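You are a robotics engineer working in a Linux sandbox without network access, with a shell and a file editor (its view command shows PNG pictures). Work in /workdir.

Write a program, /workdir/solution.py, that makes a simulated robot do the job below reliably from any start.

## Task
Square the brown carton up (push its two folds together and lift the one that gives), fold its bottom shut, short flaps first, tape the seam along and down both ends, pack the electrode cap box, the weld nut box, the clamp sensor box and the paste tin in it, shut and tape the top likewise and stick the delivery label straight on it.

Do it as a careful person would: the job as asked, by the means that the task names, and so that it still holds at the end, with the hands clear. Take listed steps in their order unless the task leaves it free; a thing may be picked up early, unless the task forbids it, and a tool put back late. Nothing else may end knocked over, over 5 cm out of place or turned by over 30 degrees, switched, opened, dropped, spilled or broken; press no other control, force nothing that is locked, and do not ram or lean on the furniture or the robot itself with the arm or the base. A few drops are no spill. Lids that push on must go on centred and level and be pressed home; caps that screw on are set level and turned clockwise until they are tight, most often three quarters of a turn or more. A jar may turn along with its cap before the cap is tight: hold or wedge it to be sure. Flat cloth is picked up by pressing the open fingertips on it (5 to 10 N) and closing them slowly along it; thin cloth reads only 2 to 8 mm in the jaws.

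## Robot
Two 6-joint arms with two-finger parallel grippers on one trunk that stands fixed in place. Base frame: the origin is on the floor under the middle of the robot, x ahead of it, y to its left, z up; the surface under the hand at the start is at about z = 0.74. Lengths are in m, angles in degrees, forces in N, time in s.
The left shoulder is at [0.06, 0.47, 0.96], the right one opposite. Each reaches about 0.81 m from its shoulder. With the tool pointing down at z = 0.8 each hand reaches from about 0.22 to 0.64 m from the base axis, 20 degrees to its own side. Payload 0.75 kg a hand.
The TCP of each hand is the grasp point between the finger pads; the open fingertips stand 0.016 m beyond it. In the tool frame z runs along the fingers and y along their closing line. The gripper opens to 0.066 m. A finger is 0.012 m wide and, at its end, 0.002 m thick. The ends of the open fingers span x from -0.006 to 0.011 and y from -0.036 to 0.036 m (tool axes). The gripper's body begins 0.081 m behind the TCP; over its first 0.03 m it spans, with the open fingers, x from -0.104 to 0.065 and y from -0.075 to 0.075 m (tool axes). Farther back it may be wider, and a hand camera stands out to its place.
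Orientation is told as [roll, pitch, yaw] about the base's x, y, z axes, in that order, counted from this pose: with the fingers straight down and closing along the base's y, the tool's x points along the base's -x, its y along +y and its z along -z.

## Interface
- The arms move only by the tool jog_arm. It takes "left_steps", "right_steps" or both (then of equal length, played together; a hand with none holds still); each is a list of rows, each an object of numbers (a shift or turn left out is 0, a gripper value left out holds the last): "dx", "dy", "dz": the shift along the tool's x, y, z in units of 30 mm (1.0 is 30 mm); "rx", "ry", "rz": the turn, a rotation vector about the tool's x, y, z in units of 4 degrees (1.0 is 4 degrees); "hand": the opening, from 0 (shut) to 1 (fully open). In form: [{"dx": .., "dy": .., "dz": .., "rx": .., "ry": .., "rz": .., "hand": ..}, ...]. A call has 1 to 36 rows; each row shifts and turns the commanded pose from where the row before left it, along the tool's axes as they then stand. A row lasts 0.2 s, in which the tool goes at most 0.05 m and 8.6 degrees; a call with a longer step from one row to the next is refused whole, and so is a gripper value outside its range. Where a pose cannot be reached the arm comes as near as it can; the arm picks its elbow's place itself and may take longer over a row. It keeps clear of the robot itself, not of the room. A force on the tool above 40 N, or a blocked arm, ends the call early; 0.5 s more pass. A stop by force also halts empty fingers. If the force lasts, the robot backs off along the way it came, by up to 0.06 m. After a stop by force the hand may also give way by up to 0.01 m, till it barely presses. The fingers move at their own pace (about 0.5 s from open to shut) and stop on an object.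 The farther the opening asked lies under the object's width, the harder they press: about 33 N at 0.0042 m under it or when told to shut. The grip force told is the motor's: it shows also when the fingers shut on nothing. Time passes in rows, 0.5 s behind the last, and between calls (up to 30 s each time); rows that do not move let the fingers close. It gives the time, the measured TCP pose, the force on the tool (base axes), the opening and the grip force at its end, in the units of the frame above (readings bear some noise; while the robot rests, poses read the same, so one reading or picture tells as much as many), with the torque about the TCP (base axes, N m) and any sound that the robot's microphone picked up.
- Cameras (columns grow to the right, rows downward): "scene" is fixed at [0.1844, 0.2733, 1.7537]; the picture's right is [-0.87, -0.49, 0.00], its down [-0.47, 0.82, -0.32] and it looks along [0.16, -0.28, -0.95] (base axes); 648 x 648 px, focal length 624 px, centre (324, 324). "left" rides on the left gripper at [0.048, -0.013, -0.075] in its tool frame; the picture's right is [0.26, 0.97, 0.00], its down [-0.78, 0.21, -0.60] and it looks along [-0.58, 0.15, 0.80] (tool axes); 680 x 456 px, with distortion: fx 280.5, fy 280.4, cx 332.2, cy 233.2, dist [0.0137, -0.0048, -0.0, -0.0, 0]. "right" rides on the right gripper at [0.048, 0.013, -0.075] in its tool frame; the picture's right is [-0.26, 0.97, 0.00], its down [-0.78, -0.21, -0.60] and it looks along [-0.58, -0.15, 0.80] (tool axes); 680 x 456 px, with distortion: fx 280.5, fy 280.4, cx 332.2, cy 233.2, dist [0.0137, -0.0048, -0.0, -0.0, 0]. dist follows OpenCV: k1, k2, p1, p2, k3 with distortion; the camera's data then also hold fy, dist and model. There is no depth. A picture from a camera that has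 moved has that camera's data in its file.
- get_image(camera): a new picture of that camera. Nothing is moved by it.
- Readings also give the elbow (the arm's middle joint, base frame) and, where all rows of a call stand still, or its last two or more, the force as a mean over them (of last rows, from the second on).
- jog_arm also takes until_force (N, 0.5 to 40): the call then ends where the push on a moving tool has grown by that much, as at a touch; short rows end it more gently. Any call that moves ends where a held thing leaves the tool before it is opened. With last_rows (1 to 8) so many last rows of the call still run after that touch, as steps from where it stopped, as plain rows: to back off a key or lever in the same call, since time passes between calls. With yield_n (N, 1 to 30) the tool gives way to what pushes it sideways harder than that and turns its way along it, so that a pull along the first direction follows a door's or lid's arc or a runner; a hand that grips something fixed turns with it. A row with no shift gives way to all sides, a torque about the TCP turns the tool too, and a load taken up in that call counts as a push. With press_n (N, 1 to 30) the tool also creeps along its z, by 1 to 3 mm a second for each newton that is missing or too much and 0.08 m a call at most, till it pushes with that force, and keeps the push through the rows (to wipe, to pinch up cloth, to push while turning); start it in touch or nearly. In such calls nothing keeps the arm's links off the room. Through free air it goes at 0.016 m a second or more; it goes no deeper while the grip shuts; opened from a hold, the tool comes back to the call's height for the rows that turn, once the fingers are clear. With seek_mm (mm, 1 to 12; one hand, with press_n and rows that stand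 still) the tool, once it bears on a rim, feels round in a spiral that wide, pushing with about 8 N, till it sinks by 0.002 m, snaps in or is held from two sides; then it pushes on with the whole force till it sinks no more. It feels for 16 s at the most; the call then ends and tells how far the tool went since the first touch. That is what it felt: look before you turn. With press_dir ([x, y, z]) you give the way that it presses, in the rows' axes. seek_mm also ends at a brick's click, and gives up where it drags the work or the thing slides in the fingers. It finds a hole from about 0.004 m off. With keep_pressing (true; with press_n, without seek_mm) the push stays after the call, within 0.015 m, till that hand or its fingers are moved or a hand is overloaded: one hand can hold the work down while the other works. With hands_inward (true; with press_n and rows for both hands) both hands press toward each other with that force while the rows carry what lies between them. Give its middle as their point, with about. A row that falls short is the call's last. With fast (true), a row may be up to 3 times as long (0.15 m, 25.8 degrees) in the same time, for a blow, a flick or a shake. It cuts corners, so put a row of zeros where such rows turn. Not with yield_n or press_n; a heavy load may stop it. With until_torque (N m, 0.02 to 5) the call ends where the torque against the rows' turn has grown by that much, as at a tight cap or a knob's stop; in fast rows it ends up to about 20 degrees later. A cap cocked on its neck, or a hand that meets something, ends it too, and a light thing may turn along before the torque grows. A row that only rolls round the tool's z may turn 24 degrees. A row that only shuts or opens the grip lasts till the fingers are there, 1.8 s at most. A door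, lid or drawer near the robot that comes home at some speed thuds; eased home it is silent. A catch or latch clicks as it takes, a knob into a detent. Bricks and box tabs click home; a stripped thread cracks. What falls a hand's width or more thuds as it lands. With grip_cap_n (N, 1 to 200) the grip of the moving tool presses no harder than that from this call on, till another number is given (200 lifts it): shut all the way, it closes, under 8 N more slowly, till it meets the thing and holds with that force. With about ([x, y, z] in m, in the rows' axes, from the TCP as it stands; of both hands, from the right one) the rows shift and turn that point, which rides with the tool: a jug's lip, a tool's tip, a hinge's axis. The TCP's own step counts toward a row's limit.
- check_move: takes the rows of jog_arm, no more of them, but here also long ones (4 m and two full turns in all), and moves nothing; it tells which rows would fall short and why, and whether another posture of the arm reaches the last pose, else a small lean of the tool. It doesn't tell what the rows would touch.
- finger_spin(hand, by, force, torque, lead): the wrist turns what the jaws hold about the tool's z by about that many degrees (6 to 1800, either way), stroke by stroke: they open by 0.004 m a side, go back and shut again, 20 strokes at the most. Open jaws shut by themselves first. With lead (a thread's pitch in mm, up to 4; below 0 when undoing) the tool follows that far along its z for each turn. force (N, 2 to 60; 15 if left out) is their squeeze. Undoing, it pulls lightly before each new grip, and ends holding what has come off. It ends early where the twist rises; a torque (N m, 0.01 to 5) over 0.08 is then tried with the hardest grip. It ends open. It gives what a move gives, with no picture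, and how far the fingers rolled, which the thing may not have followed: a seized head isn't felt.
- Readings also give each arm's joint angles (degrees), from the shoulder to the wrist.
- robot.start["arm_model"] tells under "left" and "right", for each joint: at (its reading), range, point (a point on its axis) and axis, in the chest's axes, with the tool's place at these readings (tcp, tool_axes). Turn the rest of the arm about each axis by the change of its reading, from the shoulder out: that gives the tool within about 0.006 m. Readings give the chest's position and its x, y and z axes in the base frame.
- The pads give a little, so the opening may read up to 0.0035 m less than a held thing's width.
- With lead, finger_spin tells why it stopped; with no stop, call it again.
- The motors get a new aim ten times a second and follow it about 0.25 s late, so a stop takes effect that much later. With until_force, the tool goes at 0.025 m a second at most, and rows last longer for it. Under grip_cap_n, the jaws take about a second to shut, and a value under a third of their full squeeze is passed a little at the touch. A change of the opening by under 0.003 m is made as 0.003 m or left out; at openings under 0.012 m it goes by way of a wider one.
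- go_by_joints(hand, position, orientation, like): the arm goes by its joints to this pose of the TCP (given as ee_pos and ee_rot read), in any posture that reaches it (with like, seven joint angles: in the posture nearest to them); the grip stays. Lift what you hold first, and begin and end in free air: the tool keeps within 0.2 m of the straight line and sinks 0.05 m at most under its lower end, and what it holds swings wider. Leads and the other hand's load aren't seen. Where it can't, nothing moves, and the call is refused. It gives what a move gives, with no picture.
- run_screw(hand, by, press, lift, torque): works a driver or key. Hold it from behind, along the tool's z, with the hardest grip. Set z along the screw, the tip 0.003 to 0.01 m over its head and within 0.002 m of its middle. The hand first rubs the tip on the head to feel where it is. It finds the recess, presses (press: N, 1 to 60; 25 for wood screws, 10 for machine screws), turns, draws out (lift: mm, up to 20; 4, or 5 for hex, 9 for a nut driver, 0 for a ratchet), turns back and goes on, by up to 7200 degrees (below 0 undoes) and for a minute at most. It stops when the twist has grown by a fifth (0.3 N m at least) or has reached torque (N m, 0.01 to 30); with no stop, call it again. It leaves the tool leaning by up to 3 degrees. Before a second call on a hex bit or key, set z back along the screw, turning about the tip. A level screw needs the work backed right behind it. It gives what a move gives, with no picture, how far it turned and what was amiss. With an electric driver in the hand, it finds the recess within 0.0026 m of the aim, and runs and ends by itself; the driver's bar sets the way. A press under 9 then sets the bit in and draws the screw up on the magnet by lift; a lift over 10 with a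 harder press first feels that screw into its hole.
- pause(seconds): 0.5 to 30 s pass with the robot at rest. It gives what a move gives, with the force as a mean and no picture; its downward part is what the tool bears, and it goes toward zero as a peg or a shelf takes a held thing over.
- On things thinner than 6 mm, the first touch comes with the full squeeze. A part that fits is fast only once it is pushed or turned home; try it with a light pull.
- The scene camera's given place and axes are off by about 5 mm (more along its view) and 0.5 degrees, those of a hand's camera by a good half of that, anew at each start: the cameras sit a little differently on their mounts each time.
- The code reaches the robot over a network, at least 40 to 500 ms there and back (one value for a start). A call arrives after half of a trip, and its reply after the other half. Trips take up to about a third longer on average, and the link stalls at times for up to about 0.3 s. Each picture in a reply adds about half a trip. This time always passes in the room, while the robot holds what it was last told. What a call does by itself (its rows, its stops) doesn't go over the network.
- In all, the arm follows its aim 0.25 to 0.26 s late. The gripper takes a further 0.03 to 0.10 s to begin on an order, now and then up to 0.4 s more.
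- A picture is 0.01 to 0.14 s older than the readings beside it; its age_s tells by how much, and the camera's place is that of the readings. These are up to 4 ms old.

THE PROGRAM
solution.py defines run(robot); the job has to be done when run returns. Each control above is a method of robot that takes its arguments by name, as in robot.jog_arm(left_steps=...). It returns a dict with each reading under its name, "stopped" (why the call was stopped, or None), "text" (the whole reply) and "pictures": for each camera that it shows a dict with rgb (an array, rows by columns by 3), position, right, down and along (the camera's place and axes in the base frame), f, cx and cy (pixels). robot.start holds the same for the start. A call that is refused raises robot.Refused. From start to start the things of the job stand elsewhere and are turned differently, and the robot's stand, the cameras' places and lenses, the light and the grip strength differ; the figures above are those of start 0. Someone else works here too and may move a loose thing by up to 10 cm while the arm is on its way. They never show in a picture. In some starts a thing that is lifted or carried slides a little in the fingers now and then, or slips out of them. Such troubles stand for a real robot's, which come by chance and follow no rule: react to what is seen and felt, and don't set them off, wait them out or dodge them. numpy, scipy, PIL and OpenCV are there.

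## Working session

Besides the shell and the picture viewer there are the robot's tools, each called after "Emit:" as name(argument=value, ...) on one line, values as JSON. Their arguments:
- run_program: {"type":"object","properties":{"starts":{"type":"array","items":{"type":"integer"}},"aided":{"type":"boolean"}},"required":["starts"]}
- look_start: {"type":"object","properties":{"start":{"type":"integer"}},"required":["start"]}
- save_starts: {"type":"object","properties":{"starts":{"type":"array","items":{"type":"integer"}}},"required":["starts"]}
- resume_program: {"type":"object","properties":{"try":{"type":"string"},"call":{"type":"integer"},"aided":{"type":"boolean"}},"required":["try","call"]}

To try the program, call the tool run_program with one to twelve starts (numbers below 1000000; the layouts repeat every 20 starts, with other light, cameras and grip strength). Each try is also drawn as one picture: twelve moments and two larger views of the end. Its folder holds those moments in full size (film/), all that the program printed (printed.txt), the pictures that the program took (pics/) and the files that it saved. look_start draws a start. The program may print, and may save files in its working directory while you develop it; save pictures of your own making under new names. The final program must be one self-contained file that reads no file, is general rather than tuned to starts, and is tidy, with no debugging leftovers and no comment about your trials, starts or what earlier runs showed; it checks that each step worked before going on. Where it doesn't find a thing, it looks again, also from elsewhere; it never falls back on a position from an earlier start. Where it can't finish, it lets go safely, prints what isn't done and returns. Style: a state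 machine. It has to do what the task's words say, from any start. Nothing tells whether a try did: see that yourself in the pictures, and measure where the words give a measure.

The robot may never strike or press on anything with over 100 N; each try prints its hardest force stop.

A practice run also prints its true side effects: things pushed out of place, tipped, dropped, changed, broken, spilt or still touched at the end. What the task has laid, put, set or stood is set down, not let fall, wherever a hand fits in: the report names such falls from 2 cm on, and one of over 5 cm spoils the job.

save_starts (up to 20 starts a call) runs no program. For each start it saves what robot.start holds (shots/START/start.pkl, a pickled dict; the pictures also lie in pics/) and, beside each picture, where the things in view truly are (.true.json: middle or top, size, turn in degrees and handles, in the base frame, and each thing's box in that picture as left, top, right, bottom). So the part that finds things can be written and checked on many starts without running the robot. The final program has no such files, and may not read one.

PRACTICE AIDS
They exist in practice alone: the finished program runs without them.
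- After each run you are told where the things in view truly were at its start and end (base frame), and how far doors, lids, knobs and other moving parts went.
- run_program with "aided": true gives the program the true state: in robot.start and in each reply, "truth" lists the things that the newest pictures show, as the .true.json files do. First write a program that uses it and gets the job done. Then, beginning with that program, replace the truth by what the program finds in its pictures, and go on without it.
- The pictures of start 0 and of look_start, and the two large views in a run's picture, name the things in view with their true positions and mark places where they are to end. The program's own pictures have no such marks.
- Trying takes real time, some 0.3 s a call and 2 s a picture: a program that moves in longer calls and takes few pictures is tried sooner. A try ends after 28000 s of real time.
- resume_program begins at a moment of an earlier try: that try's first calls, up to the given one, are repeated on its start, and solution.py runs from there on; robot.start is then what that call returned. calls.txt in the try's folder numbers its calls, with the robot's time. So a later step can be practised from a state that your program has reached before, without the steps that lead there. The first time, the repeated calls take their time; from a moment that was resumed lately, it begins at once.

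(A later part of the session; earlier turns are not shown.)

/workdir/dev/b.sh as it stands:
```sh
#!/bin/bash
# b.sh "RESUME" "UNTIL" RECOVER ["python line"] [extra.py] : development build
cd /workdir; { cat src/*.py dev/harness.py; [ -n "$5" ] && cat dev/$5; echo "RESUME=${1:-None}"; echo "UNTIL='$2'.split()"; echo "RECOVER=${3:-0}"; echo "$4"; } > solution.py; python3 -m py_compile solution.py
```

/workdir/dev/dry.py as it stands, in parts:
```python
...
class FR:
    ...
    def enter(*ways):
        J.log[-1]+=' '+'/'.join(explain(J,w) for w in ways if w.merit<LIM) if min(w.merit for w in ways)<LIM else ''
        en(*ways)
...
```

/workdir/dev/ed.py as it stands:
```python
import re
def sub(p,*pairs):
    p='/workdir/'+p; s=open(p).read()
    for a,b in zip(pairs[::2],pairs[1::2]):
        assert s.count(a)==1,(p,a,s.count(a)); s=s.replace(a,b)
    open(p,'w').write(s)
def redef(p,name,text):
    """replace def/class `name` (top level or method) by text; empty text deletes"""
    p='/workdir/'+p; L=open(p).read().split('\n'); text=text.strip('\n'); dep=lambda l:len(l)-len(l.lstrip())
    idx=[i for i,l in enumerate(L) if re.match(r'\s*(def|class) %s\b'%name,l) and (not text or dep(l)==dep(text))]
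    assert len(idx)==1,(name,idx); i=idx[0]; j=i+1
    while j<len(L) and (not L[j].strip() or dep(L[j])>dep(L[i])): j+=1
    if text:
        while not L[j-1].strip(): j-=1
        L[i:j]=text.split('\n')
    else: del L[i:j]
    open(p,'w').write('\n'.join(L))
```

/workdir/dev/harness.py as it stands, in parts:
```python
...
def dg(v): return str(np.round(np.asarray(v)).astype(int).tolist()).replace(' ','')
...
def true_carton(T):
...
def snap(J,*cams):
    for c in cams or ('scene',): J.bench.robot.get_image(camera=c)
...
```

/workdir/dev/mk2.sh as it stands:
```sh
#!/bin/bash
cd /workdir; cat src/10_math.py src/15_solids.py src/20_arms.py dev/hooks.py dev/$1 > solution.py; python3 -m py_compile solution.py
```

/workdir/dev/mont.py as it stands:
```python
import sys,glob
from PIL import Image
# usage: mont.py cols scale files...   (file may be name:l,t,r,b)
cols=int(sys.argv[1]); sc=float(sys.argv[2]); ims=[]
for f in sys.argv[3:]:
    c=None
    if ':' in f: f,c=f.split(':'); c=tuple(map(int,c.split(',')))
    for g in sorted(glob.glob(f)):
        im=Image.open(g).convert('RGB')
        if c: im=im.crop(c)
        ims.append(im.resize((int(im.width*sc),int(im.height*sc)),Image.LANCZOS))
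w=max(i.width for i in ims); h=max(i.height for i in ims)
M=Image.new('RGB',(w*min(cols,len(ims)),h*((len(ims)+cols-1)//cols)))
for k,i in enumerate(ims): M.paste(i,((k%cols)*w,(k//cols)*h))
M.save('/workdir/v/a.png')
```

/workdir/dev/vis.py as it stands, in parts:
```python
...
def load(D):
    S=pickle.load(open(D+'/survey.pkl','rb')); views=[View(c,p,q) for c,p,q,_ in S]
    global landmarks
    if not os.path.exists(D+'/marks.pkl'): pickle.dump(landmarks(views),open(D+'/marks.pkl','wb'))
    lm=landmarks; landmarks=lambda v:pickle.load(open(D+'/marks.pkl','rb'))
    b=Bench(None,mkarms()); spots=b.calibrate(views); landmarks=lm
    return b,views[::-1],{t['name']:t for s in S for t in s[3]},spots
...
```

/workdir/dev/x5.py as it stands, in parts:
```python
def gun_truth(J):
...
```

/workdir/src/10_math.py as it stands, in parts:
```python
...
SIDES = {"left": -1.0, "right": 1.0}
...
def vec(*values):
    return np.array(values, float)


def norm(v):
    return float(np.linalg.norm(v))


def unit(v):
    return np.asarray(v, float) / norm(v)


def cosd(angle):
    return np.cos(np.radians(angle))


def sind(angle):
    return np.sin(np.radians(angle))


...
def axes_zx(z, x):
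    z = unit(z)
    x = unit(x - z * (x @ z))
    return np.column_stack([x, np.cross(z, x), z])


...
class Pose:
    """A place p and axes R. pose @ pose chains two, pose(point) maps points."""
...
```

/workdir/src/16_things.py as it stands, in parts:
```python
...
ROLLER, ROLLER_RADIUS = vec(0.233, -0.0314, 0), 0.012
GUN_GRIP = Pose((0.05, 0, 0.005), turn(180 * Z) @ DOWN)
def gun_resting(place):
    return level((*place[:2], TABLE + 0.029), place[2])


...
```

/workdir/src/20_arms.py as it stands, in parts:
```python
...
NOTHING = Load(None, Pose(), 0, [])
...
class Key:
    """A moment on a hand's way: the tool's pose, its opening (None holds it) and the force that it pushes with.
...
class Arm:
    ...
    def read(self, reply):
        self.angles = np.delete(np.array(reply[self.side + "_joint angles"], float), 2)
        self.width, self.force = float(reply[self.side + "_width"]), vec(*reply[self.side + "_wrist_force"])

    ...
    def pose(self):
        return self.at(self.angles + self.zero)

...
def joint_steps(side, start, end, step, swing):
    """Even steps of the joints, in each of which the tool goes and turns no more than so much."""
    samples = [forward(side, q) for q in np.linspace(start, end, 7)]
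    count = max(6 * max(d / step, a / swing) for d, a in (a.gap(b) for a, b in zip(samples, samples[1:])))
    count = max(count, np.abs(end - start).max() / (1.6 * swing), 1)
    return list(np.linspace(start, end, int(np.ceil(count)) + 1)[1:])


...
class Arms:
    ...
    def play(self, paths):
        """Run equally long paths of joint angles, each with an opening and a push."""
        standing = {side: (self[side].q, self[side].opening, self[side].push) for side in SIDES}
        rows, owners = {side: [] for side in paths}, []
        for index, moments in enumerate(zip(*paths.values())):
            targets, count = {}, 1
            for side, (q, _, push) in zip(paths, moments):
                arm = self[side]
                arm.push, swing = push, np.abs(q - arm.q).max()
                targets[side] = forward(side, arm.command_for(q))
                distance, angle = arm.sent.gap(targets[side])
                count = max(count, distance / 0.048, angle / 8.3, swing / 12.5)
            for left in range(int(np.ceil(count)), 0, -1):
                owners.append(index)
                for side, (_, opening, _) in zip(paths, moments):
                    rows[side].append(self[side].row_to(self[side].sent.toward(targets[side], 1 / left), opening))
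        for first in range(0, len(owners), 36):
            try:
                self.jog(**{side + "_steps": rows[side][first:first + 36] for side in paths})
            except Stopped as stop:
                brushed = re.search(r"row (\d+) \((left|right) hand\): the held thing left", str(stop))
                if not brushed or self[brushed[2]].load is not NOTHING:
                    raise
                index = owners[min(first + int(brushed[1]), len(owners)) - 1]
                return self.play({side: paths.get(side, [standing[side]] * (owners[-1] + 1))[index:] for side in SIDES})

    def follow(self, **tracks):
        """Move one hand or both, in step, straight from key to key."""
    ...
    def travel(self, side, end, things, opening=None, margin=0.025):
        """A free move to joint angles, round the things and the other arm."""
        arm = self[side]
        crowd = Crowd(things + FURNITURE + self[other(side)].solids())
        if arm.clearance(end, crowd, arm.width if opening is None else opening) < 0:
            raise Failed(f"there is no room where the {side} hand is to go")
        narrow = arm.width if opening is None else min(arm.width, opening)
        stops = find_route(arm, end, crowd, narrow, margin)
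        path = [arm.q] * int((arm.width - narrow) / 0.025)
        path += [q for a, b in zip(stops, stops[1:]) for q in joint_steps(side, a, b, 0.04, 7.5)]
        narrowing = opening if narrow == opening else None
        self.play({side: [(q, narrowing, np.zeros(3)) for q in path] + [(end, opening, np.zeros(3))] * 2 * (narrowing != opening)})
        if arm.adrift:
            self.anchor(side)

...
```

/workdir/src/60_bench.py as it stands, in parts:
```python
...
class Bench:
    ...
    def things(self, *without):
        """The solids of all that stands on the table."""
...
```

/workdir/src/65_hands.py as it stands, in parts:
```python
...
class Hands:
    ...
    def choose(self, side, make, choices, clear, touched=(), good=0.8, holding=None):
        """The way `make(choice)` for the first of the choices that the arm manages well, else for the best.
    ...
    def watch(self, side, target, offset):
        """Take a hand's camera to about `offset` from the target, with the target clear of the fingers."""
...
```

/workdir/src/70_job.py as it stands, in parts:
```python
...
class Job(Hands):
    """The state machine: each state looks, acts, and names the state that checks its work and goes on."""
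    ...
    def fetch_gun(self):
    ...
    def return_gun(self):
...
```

```bash
cd /workdir && python3 dev/mont.py 2 1 runs/086_start7/pics/277_left.png runs/086_start7/pics/278_right.png runs/086_start7/pics/276_scene.png:130,130,500,500 runs/086_start7/pics/239_scene.png:130,130,500,500
```

```text
(no output)
```

View /workdir/v/a.png

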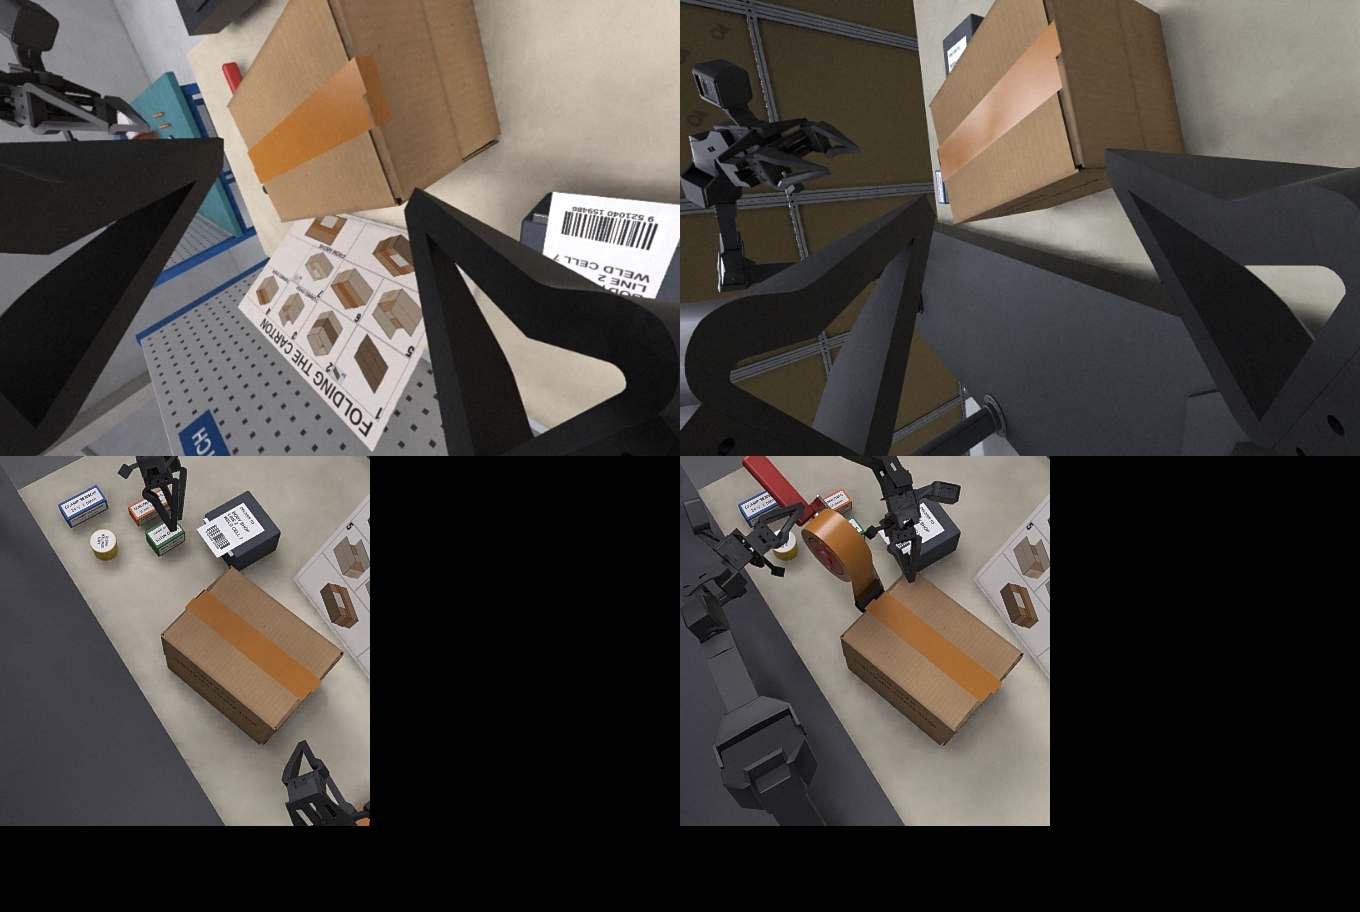

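```bash
cd /workdir && ls runs/086_start7/pics | grep png | sed -n 14,30p | tr '\n' ' '; python3 dev/mont.py 3 3 runs/086_start7/pics/278_right.png:330,0,500,150 runs/086_start7/pics/276_scene.png:380,310,500,440 runs/086_start7/pics/205_scene.png:380,290,540,440 runs/086_start7/pics/207_scene.png:380,290,540,440; sed -n '/^def run/,$p' runs/042_start7/solution.py | cut -c1-240;  cut -c1-200 runs/042_start7/printed.txt; sed -n '/^def run/,$p' runs/043_start7/solution.py | cut -c1-240;  cut -c1-200 runs/043_start7/printed.txt
```

```text
190_scene.png 192_scene.png 194_scene.png 196_scene.png 198_scene.png 200_scene.png 201_scene.png 202_left.png 203_right.png 205_scene.png 207_scene.png 209_scene.png 211_scene.png 213_scene.png 215_scene.png 217_scene.png 219_scene.png def run(robot):
    d=DA(robot,7,41)
    d.pics(); B=frame(d); print(B.p); GR=tgrip(d); t=B.R[:,1]
    d.right.point=GR.inverse()(ROLLER)
    def go(L,f,**k): d.move(right=[gunat(B(0,y,z),t,psi)@GR for y,z,psi in L],about=d.right.point,pushes={'right':B.R@V(0,*f)},**k)
    go([(-0.15,0.005,0)],(0,0),step=0.01); d.st('pre'); GR=tgrip(d)
    go([(-0.136,0.005,0)],(0,0),step=0.005); go([(-0.136,0.005,0)],(7,0),rows=3); d.st('touch'); d.pics('a','sl'); names(d)
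    go([(-0.136,0.053,0)],(7,0),step=0.008); d.st('up'); d.pics('b','sl'); names(d)
    for a in (30,60,90): go([(-0.124-0.012*cosd(a),0.053+0.012*sind(a),a/3)],(7*cosd(a),-8*sind(a)),rows=2)
    d.st('corner')
    go([(-0.06,0.065,30)],(0,-10),step=0.01); d.st('top'); d.pics('c','slr'); names(d); GR=tgrip(d)
[ 0.3245 -0.198   0.876 ]
grip [ 0.0428 -0.0026 -0.0114] [ 0.  -1.2 -0. ] v off 0.017356165577002234
pre t170 L e[4,5,2] r[0,0,0] F[0,5,26] R e[-1,-1,-3] r[0,1,0] F[2,-1,3] box[324,-198,876] -88.0 90 Kb:90 Fb:90 Lb:90 Lw:89 Rb:90
grip [ 0.043  -0.0025 -0.0118] [-0.  -1.4 -0. ] v off 0.01721856687443672
touch t173 L e[4,5,2] r[0,0,0] F[-1,7,25] R e[-3,5,-4] r[-2,1,1] F[-4,-7,-8] box[324,-198,876] -88.0 90 Kb:90 Fb:90 Lb:90 Lw:89 Rb:90
{}
up t176 L e[5,5,3] r[0,0,0] F[-1,5,26] R e[-3,8,-6] r[-2,1,2] F[-1,-2,-12] box[324,-198,876] -88.0 90 Kb:90 Fb:90 Lb:90 Lw:89 Rb:90
{}
  NOTE heard: rip
corner t181 L e[5,5,2] r[0,0,0] F[0,6,25] R e[0,-5,-13] r[-2,2,-1] F[-1,-12,-6] box[324,-198,876] -88.0 90 Kb:90 Fb:90 Lb:90 Lw:89 Rb:90
  NOTE heard: rip, rip
top t183 L e[5,5,2] r[0,0,0] F[0,5,25] R e[0,-3,-10] r[-4,1,0] F[-1,-10,2] box[324,-198,876] -88.0 90 Kb:90 Fb:90 Lb:90 Lw:89 Rb:90
{}
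grip [ 0.0415  0.0011 -0.0115] [ 0.  -2.4 -0. ] v off 0.026081485813315423
def run(robot):
    d=DA(robot,7,42)
    d.pics(); B=frame(d); t=B.R[:,1]; S={}; d.right.carried=[p.moved(GRIP.inverse()) for p in GUN_PARTS]
    def cal():
        d.pics(); g=d.T['red tape gun']; h=np.array(g['handles'][0]); c=np.array(g['centre']); T=d.right.pose
        w=np.cross(c-h,T.R[:,1]); R=axes_zx(w,c-h)@turn(-10.5*Z); P=Pose(h,R).inverse()@T
        print('   grip',P.p,rotvec(P.R@DOWN.T).round(1),'roller',B.inverse()(Pose(h,R)(ROLLER)),'w %.4f'%d.right.width); S['G']=P; d.right.point=P.inverse()(ROLLER)
    def go(L,f,**k): d.move(right=[gunat(B(0,y,z),t,psi)@S['G'] for y,z,psi in L],about=d.right.point,pushes={'right':B.R@V(0,*f)},**k)
    cal()
    go([(-0.085,0.065,0)],(0,-8)); d.st('psi0','r'); cal()
    go([(-0.04,0.065,-5)],(2,-8),step=0.008); d.st('-4','r'); cal()
    go([(0.02,0.065,-5)],(2,-8),step=0.008); d.st('2','r'); cal()
    d.move(left=d.left.goal+V(0,0.03,0.02),pushes={'left':0*Z},step=0.006); d.st('free','r')
    cam=V(0.26,0.06,1.0); zz=unit(B(0,0.12,0.04)-cam)
    W=tcarton(d).solids()+tthings()[:5]; d.travel('left',lookq(d,'left',V(0.21,0.09,0.96),B(0,0.13,0.04),W),W,0.066); d.pics('a','sl')
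    for y in (0.06,0.1,0.124):
        go([(y,0.065,-5)],(2,-10),step=0.008); d.st(y,'r')
    cal(); d.pics('b','sl')
   grip [ 0.0414 -0.0027 -0.0115] [-0.1 -2.4 -5.3] roller [ 0.0003 -0.0914  0.0675] w 0.0208
  NOTE heard: rip
psi0 t187 R e[0,0,-5] r[1,1,0] F[1,6,5] box[324,-198,876] -88.0 90 Kb:90 Fb:90 Lb:90 Lw:89 Rb:90
   grip [ 0.0423 -0.0031 -0.0116] [ 0.  -2.3  0. ] roller [-0.0028 -0.0649  0.0658] w 0.0194
  NOTE heard: rip
-4 t189 R e[-2,0,-1] r[2,0,1] F[0,-8,7] box[324,-198,876] -88.0 90 Kb:90 Fb:90 Lb:90 Lw:89 Rb:90
   grip [ 0.0429 -0.0022 -0.012 ] [-0.  -2.6 -0.1] roller [-0.0008 -0.0334  0.0664] w 0.0194
  NOTE heard: rip, rip
2 t192 R e[-1,1,-1] r[2,0,0] F[0,-7,5] box[324,-198,876] -88.0 90 Kb:90 Fb:90 Lb:90 Lw:89 Rb:90
   grip [ 0.0426 -0.0035 -0.0117] [ 0.  -2.5  0.6] roller [-0.001   0.028   0.0661] w 0.0194
free t194 R e[-2,4,-2] r[3,0,0] F[-1,2,5] box[318,-197,876] -88.0 90 Kb:90 Fb:90 Ft:3 Lb:90 Lw:89 Rb:90
  NOTE heard: rip
0.06 t201 R e[-1,1,-2] r[3,0,1] F[1,-7,6] box[320,-197,876] -88.0 90 Kb:90 Fb:90 Ft:2 Lb:90 Lw:89 Rb:90
  NOTE heard: rip
0.1 t203 R e[-1,1,-2] r[3,0,1] F[1,-7,6] box[320,-196,876] -88.0 90 Kb:90 Fb:90 Ft:2 Lb:90 Lw:89 Rb:90
0.124 t204 R e[-3,3,-4] r[4,1,1] F[1,-8,4] box[319,-178,890] -88.0 90 Kb:90 Fb:90 Ft:2 Lb:90 Lw:89 Rb:90
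   grip [ 0.0429 -0.0031 -0.0116] [ 0.  -2.2  0.4] roller [-0.0059  0.1389  0.0645] w 0.0194
```

View /workdir/v/a.png

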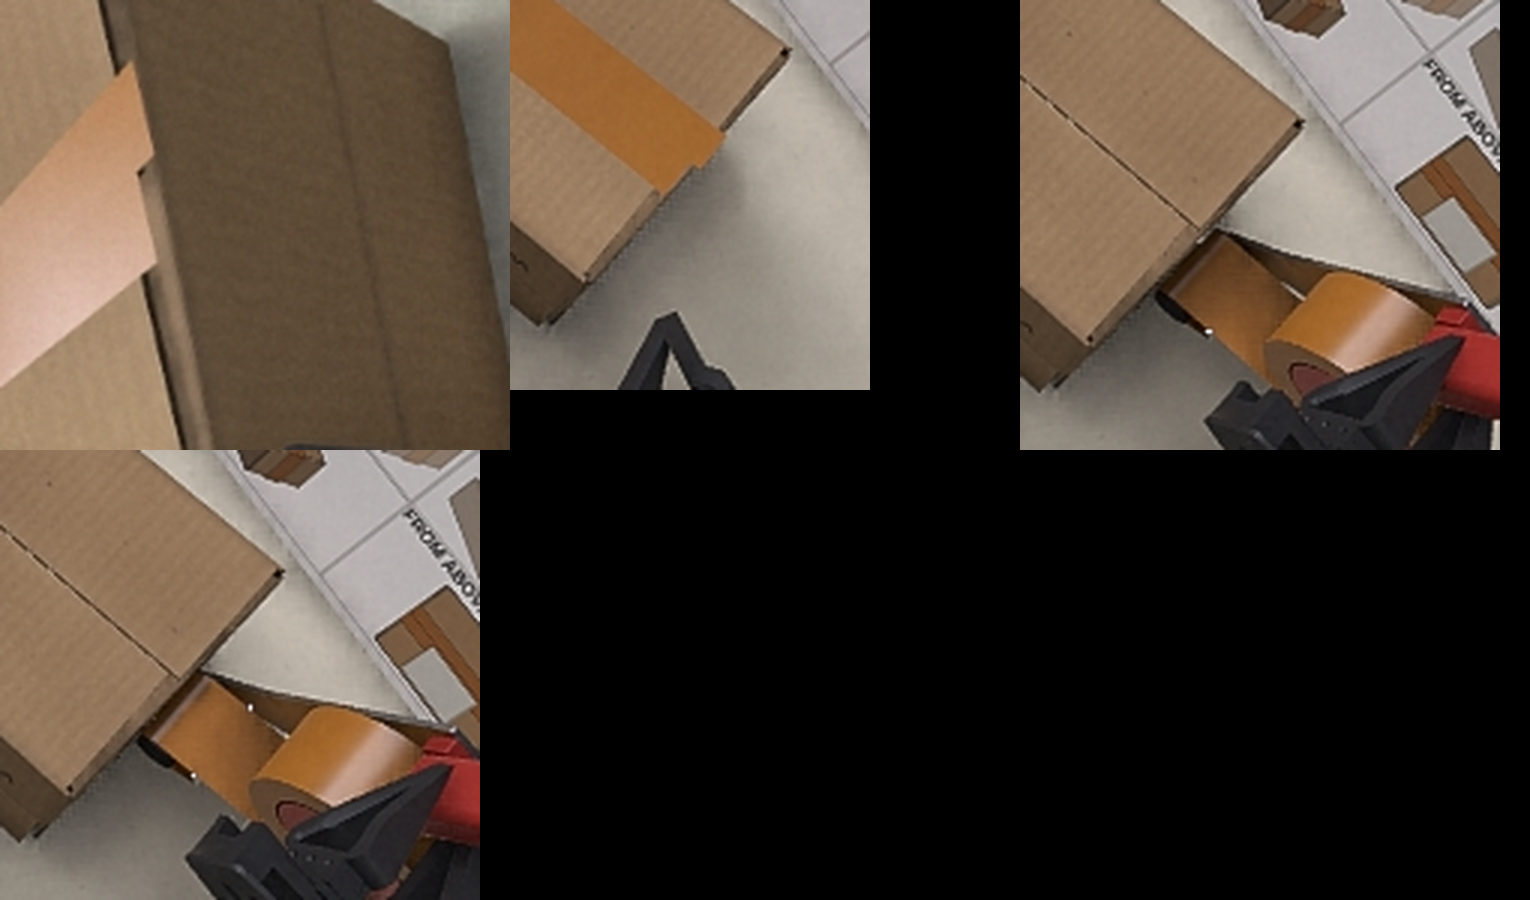

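```bash
cd /workdir && ls runs/086_start7/pics | grep png | head -14 | tr '\n' ' '; f=$(ls runs/086_start7/pics/*right.png | sed -n 2p); python3 dev/mont.py 2 1.2 $f runs/086_start7/pics/202_left.png runs/086_start7/pics/203_right.png $(ls runs/086_start7/pics/*right.png | sed -n 3p)
```

```text
168_right.png 170_scene.png 172_scene.png 174_scene.png 176_scene.png 177_scene.png 178_right.png 180_scene.png 182_scene.png 183_scene.png 184_right.png 186_scene.png 188_scene.png 190_scene.png 
```

View /workdir/v/a.png

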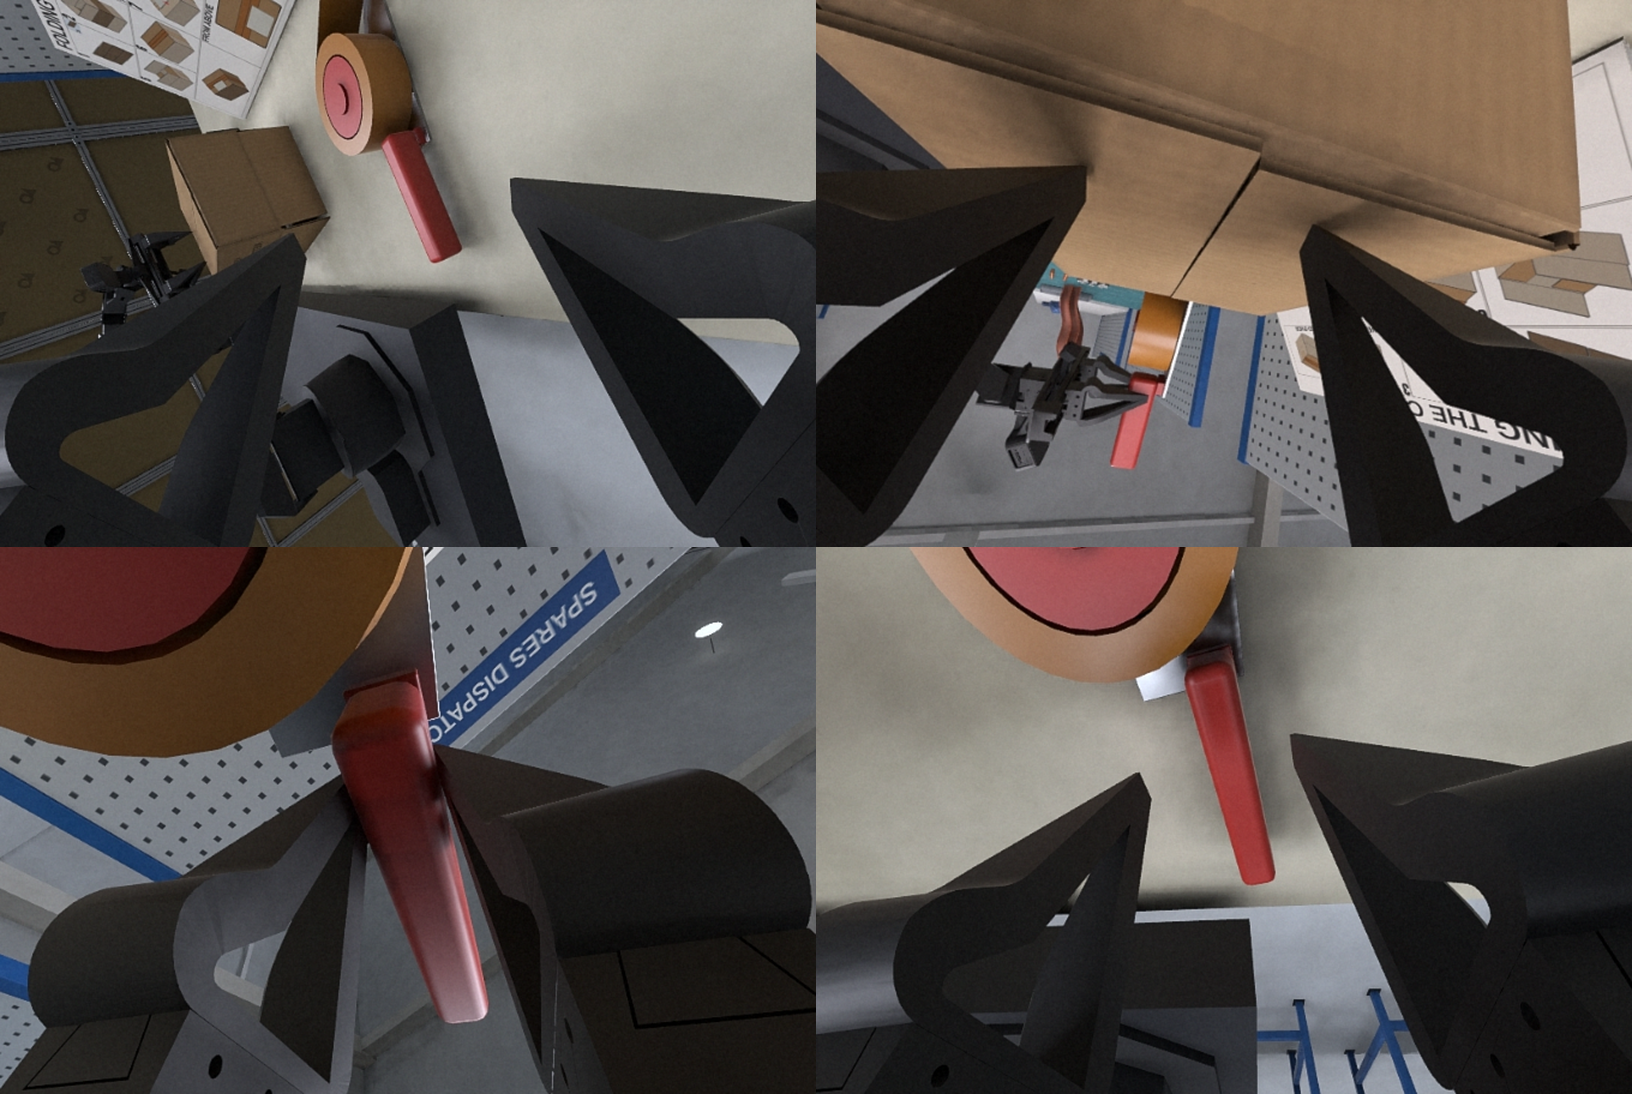

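```bash
cd /workdir && cat dev/off.py | head -30; python3 - <<'EOF'
exec(open('/workdir/dev/off.py').read())
import glob,json
best=[]
for f in sorted(glob.glob('/workdir/runs/0[0-9][0-9]_start7/pics/*right.json')):
    j=json.load(open(f))
    try: p=np.array(j['position']); a=np.array(j['along'])
    except Exception as e: continue
    h=gun_resting((0.285,-0.599,10))(0.22,-0.02,0); d=h-p
    if unit(d)@a>0.75 and unit(d)@np.array(j['down'])<0.1: best.append((round(norm(d),3),round(unit(d)[2],2),f[14:]))
for b in sorted(best)[:14]: print(b)
EOF
```

```text
import glob,sys,time,os,pickle,json
for f in sorted(glob.glob('/workdir/src/*.py')): exec(open(f).read())
np.set_printoptions(precision=4,suppress=True,linewidth=200)
V=vec
def mkarms():
    A={s:Arm(s) for s in SIDES}
    for a in A.values(): a.width=0.066; a.q=V(-55,-42,122,0,80,0)
    return A
def showq(side,keys,idx=None):
    for b in (0,1):
        near=None; out=[]
        for i,k in enumerate(keys):
            o=postures(side,k.pose)
            if not o: out.append('FAR'); continue
            q=o[b] if near is None else min(o,key=lambda q:np.abs(wrap(q-near)).sum()); near=q
            if idx is None or i in idx: out.append(str(q.round().astype(int).tolist()).replace(' ',''))
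        print(side[0],b,' '.join(out))
(0.132, np.float64(-0.91), '003_start7/pics/011_right.json')
(0.142, np.float64(-0.89), '003_start7/pics/018_right.json')
(0.15, np.float64(-0.97), '003_start7/pics/007_right.json')
(0.157, np.float64(-0.77), '003_start7/pics/015_right.json')
(0.182, np.float64(-0.97), '003_start7/pics/003_right.json')
(0.251, np.float64(-0.58), '003_start7/pics/020_right.json')
(0.31, np.float64(-0.82), '002_start7/pics/028_right.json')
(0.399, np.float64(-0.7), '061_start7/pics/100_right.json')
(0.404, np.float64(-0.72), '061_start7/pics/140_right.json')
(0.406, np.float64(-0.72), '061_start7/pics/120_right.json')
(0.415, np.float64(-0.76), '013_start7/pics/037_right.json')
(0.422, np.float64(-0.9), '079_start7/pics/191_right.json')
(0.425, np.float64(-0.67), '002_start7/pics/000_right.json')
(0.425, np.float64(-0.67), '003_start7/pics/000_right.json')
```

```bash
cd /workdir && python3 dev/mont.py 2 1.2 runs/003_start7/pics/{011,007,015,020}_right.png
```

```text
(no output)
```

View /workdir/v/a.png

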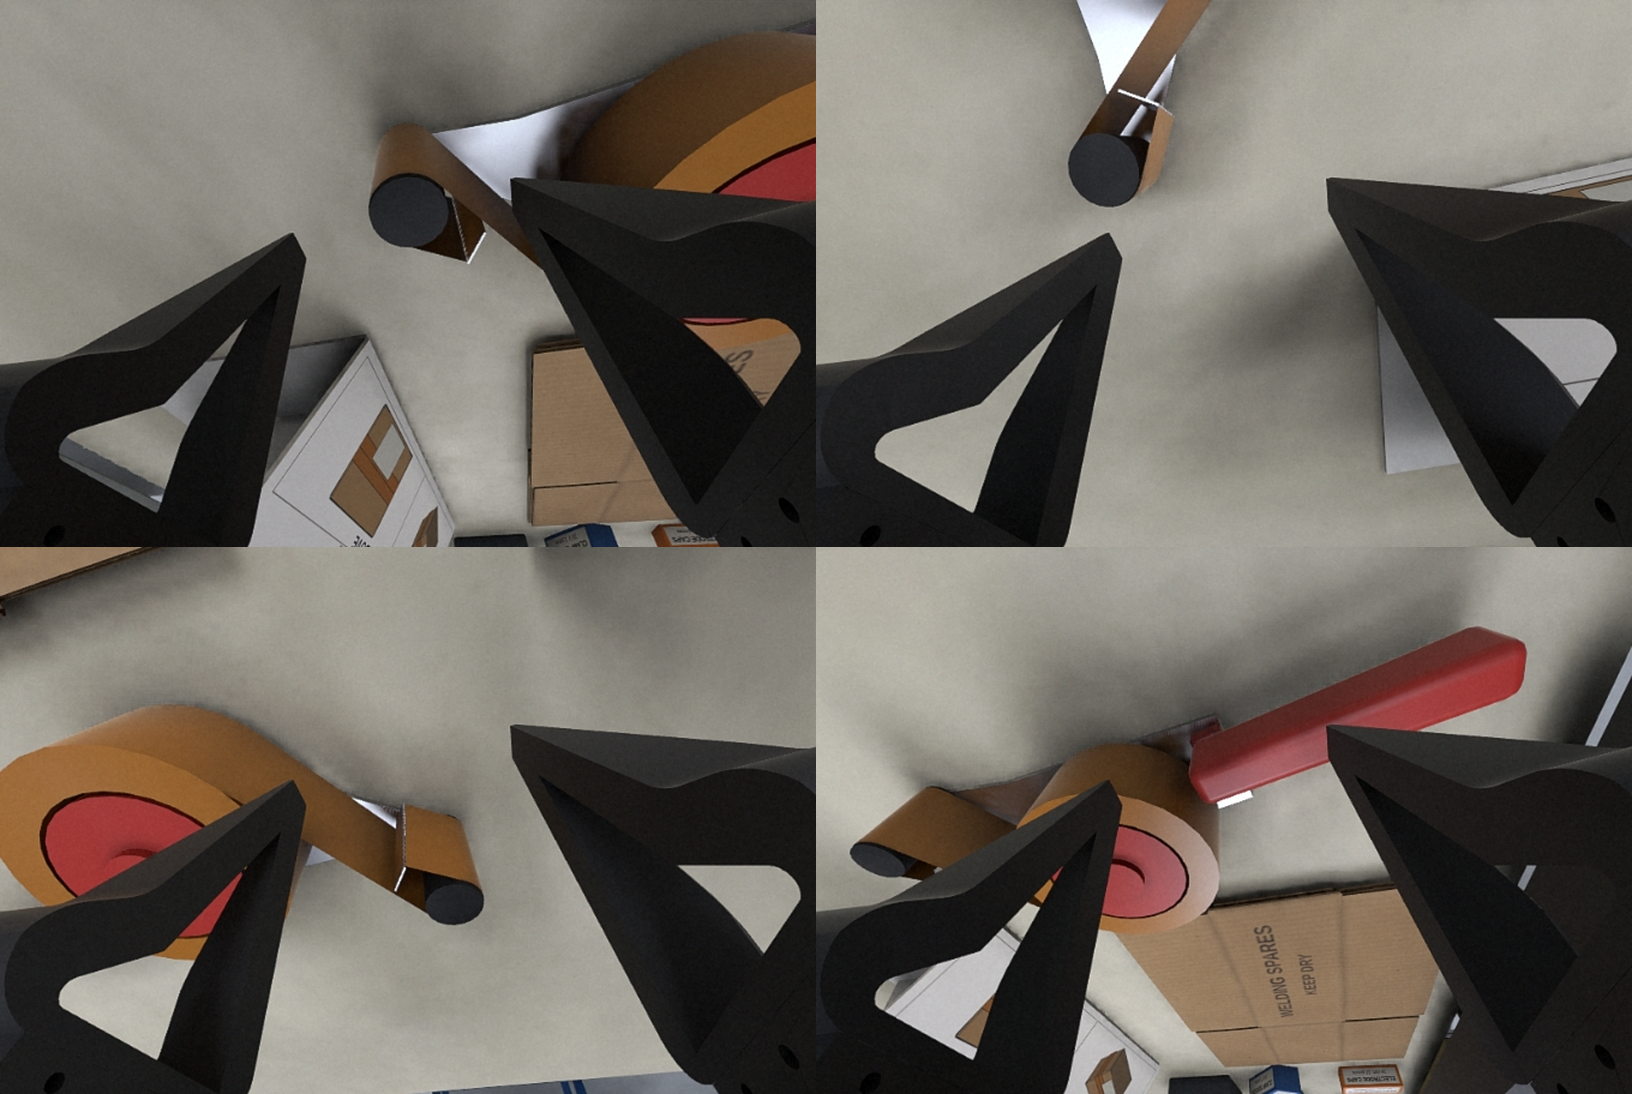

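```bash
cd /workdir && cat > dev/x7.py <<'EOF'
exec(open('/workdir/dev/x5.py').read().split('_jog=')[0])
def exp(self):
    arms,bench,P=self.arms,self.bench,self.robot
    if not arms.right.load.thing: self.fetch_gun()
    carton=bench.carton; grip=GUN_GRIP
    def key(x,y, z, lean, push=(0, 0), pace=0.008):
        gun = Pose(R=axes_zx(-X, vec(0, -sind(lean), -cosd(lean))))
        return Key(carton.pose @ Pose((x, y, z)) @ gun @ Pose(-ROLLER) @ grip, None, carton.pose.R @ vec(0, *push), pace)
    def st(n): snap(self); print('  ',n,gun_truth(self),'F',dg(arms.right.force),true_carton(P.truth))
    for x,lean,f in TRIALS:
        e=-0.136
        ks=[[key(x,e-0.03,0.01,lean),key(x,e,0,lean,pace=0.006),key(x,e,0,lean,(f,0)),key(x,e,0,lean,(f,0))],[key(x,e,0.035,lean,(f,2),0.005)],[key(x,e-0.02,0.04,lean),key(x,e-0.08,0.14,lean/2,pace=0.015)]]
        w=self.choose('right',lambda _:ks,[0],bench.things('carton')); print(x,lean,f,'merit',w.merit)
        if w.merit<-0.5: continue
        w.merit=0; self.enter(w)
        for n in ('touch','up','off'): self.follow(w); st(n)
    self.return_gun(); self.watch('right',carton.pose(0,-0.124,0),vec(0,-0.2,0.1)); snap(self,'right')
Job.exp=exp
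EOF
dev/b.sh "('079_start7',133,'exp')" "" 0 "TRIALS=[(0.05,-25,6),(0.05,-25,13),(0,-38,8),(0,-50,8),(-0.05,-10,10)]" x7.py
```

```text
(no output)
```

Emit:
resume_program(try="079_start7", call=133, aided=true)

```text
start 7: the program ran to its end; ended at 352 s after 13 calls; force stops 0; side effects: spares back bottom is still touched; spares front bottom is still touched; picture: runs/087_start7/film.png
truly, at the start (base frame, m): brown carton middle [0.335, -0.165, 0.742], turned -90.0 degrees; electrode cap box middle [0.25, 0.025, 0.754], turned -2.0 degrees; brown carton inside top [0.29, -0.165, 0.828], turned -90.0 degrees; weld nut box middle [0.396, 0.162, 0.759], turned -178.0 degrees; clamp sensor box middle [0.402, 0.024, 0.757], turned 55.0 degrees; paste tin middle [0.276, 0.214, 0.758], turned 58.0 degrees; delivery label middle [0.5, 0.075, 0.815], turned -90.0 degrees; brown carton back top flap middle [0.429, -0.335, 0.752], turned to 0.0 degrees (shut 90.0, open 0.0); brown carton back wall middle [0.335, -0.335, 0.752], turned to 178.0 degrees (shut 90.0, open 0.0); leaflet middle [0.669, -0.27, 0.873], turned -90.0 degrees; brown carton front top flap middle [0.429, -0.165, 0.742], turned to 0.0 degrees (shut 90.0, open 0.0); brown carton left top flap middle [0.425, -0.13, 0.749], turned to 0.0 degrees (shut 90.0, open 0.0); brown carton left wall middle [0.335, -0.13, 0.749], turned to 2.0 degrees (shut 90.0, open 0.0); brown carton back bottom flap middle [0.241, -0.335, 0.752], turned to 0.0 degrees (shut 90.0, open 0.0); red tape gun middle [0.374, -0.566, 0.769], turned 10.0 degrees; brown carton front bottom flap middle [0.241, -0.165, 0.742], turned to 0.0 degrees (shut 90.0, open 0.0)
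truly, at the end (base frame, m): brown carton middle [0.284, -0.195, 0.876], turned -76.0 degrees; electrode cap box middle [0.407, 0.243, 0.754], turned 0.0 degrees; brown carton inside top [0.368, -0.174, 0.921], turned -76.0 degrees; clamp sensor box middle [0.285, 0.321, 0.757], turned 0.0 degrees; paste tin middle [0.276, 0.214, 0.758], turned 58.0 degrees; delivery label middle [0.5, 0.075, 0.815], turned -90.0 degrees; brown carton left bottom flap middle [0.348, -0.101, 0.923], turned to 89.6 degrees (shut 90.0, open 0.0); brown carton left wall middle [0.339, -0.059, 0.876], turned to 87.9 degrees (shut 90.0, open 0.0); brown carton front bottom flap middle [0.326, -0.185, 0.931], turned to 84.9 degrees (shut 90.0, open 0.0); brown carton back bottom flap middle [0.412, -0.169, 0.93], turned to 86.3 degrees (shut 90.0, open 0.0); brown carton back wall middle [0.454, -0.158, 0.876], turned to 92.1 degrees (shut 90.0, open 0.0); red tape gun middle [0.451, -0.609, 0.769], turned 26.0 degrees; brown carton right bottom flap middle [0.39, -0.252, 0.923], turned to 89.6 degrees (shut 90.0, open 0.0); brown carton front top flap middle [0.284, -0.196, 0.783], turned to -1.2 degrees (shut 90.0, open 0.0); brown carton right wall middle [0.4, -0.295, 0.876], turned to 87.9 degrees (shut 90.0, open 0.0); label feeder middle [0.526, 0.075, 0.777], turned -90.0 degrees
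truly, parts that move: brown carton back top flap turns from 90 (shut) to 0 (open) degrees: 0 at the start, 0 to 1.8 on the way, 1.8 at the end; brown carton back wall turns from 90 (shut) to 0 (open) degrees: 178 at the start, 92.1 to 178 on the way, 92.1 at the end; brown carton front top flap turns from 90 (shut) to 0 (open) degrees: 0 at the start, -1.2 to 0 on the way, -1.2 at the end; brown carton left top flap turns from 90 (shut) to 0 (open) degrees: 0 at the start, 0 to 0 on the way, 0 at the end; brown carton left wall turns from 90 (shut) to 0 (open) degrees: 2 at the start, 2 to 87.9 on the way, 87.9 at the end; brown carton back bottom flap turns from 90 (shut) to 0 (open) degrees: 0 at the start, 0 to 90.3 on the way, 86.3 at the end; brown carton front bottom flap turns from 90 (shut) to 0 (open) degrees: 0 at the start, 0 to 90.3 on the way, 84.9 at the end; brown carton left bottom flap turns from 90 (shut) to 0 (open) degrees: 90 at the start, 89.6 to 90 on the way, 89.6 at the end
```

```bash
cd /workdir && grep -v enter runs/087_start7/log.txt | cut -c1-170; python3 dev/mont.py 1 1 $(ls runs/087_start7/pics/*right.png | tail -1)
```

```text
#133 t0 cpu0 pic0 == exp
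   #136 t336 gun ok (282,-599,10.3) 
   #139 t340 gun ok (283,-599,10.3) [[0.285, -0.599, 0.769]]
0.05 -25 6 merit 0.9
   STOP #143 t350 stopped in row 6 (right hand): the held thing left the tool; the commanded pose is now the measured one F [4,-5,5] [-1,-1,0]
   NOTE #143 t350 heard: thud
   NOTE #143 t350 stopped in row 6 (right hand): the held thing left the tool; the commanded pose is now the measured one
(369,-176,14.3) z876 sp87.9 b[85,90,86,90]
end #146 t350 cpu0
```

View /workdir/v/a.png

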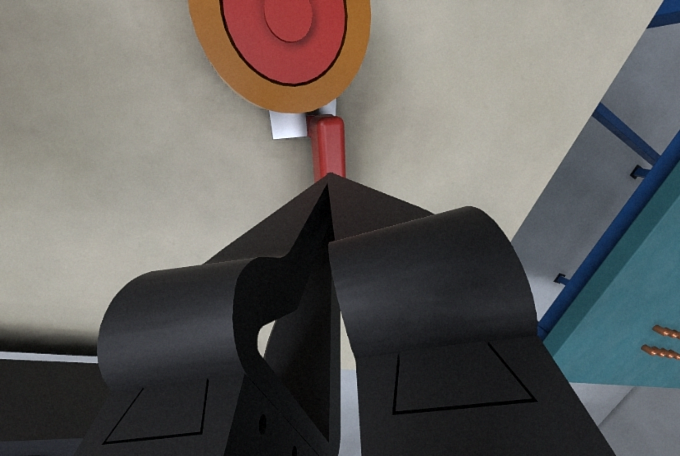

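```bash
cd /workdir && tail -14 runs/087_start7/calls.txt; ls runs/087_start7/film runs/087_start7; cat runs/087_start7/printed.txt | head
```

```text
133 330.5 s get_image
134 336.5 s jog_arm
135 336.8 s get_image
136 337.4 s get_image
137 340.2 s jog_arm
138 340.6 s get_image
139 341.0 s get_image
140 344.0 s jog_arm
141 345.3 s jog_arm
142 348.6 s jog_arm
143 350.9 s jog_arm
144 351.2 s get_image
145 351.7 s get_image
146 352.1 s get_image
runs/087_start7:
calls.txt
film
film.png
gun_136.pkl
gun_139.pkl
log.txt
pics
printed.txt
solution.py
state_133.pkl

runs/087_start7/film:
00_330s.png
01_330s.png
02_337s.png
03_337s.png
04_337s.png
05_341s.png
06_341s.png
07_351s.png
08_351s.png
09_351s.png
10_352s.png
11_352s.png
```

View /workdir/runs/087_start7/film.png

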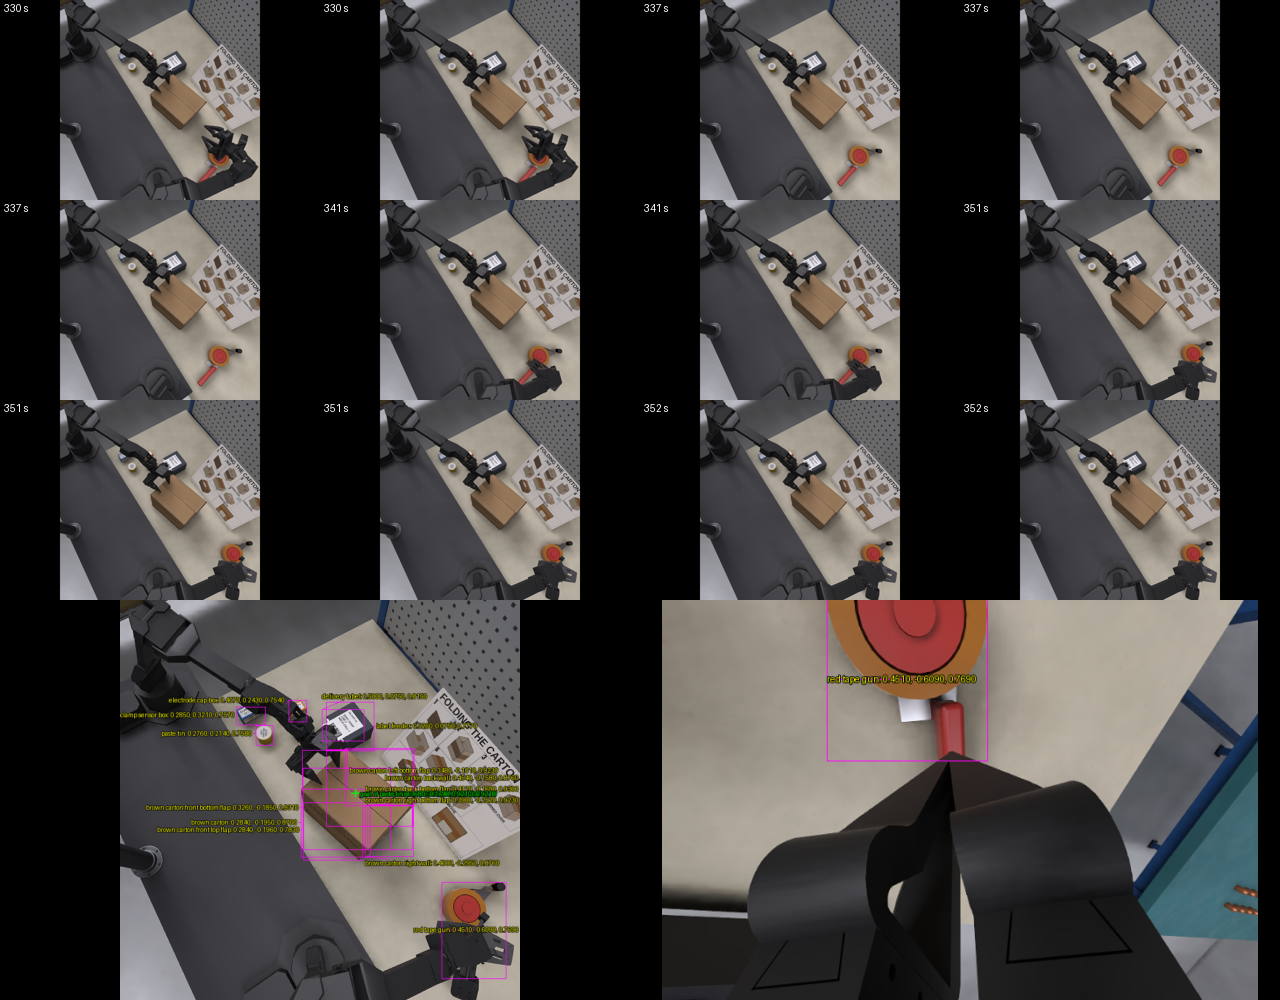

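```bash
cd /workdir && python3 - <<'EOF'
exec(open('/workdir/dev/ed.py').read())
sub('src/20_arms.py','''        path += [q for a, b in zip(stops, stops[1:]) for q in joint_steps(side, a, b, 0.04, 7.5)]
''','''        for a, b in zip(stops, stops[1:]):
            if arm.load is NOTHING:
                path += joint_steps(side, a, b, 0.04, 7.5)
            else:
                path += [a + (b - a) * sind(angle) ** 2 for angle in np.linspace(0, 90, 3 + len(joint_steps(side, a, b, 0.02, 4)))]
''')
sub('src/20_arms.py','''                if not brushed or self[brushed[2]].load is not NOTHING:
                    raise
''','''                if not brushed or self[brushed[2]].load is not NOTHING:
                    for side in SIDES:
                        if side not in paths and side not in str(stop) and standing[side][2].any():
                            self.play({side: [standing[side]] * 2})
                    raise
''')
EOF
dev/b.sh "('079_start7',133,'exp')" "" 0 "TRIALS=[(0.05,-25,6),(0.05,-25,13),(0,-38,8),(0,-50,8),(-0.05,-10,10)]" x7.py
```

```text
(no output)
```

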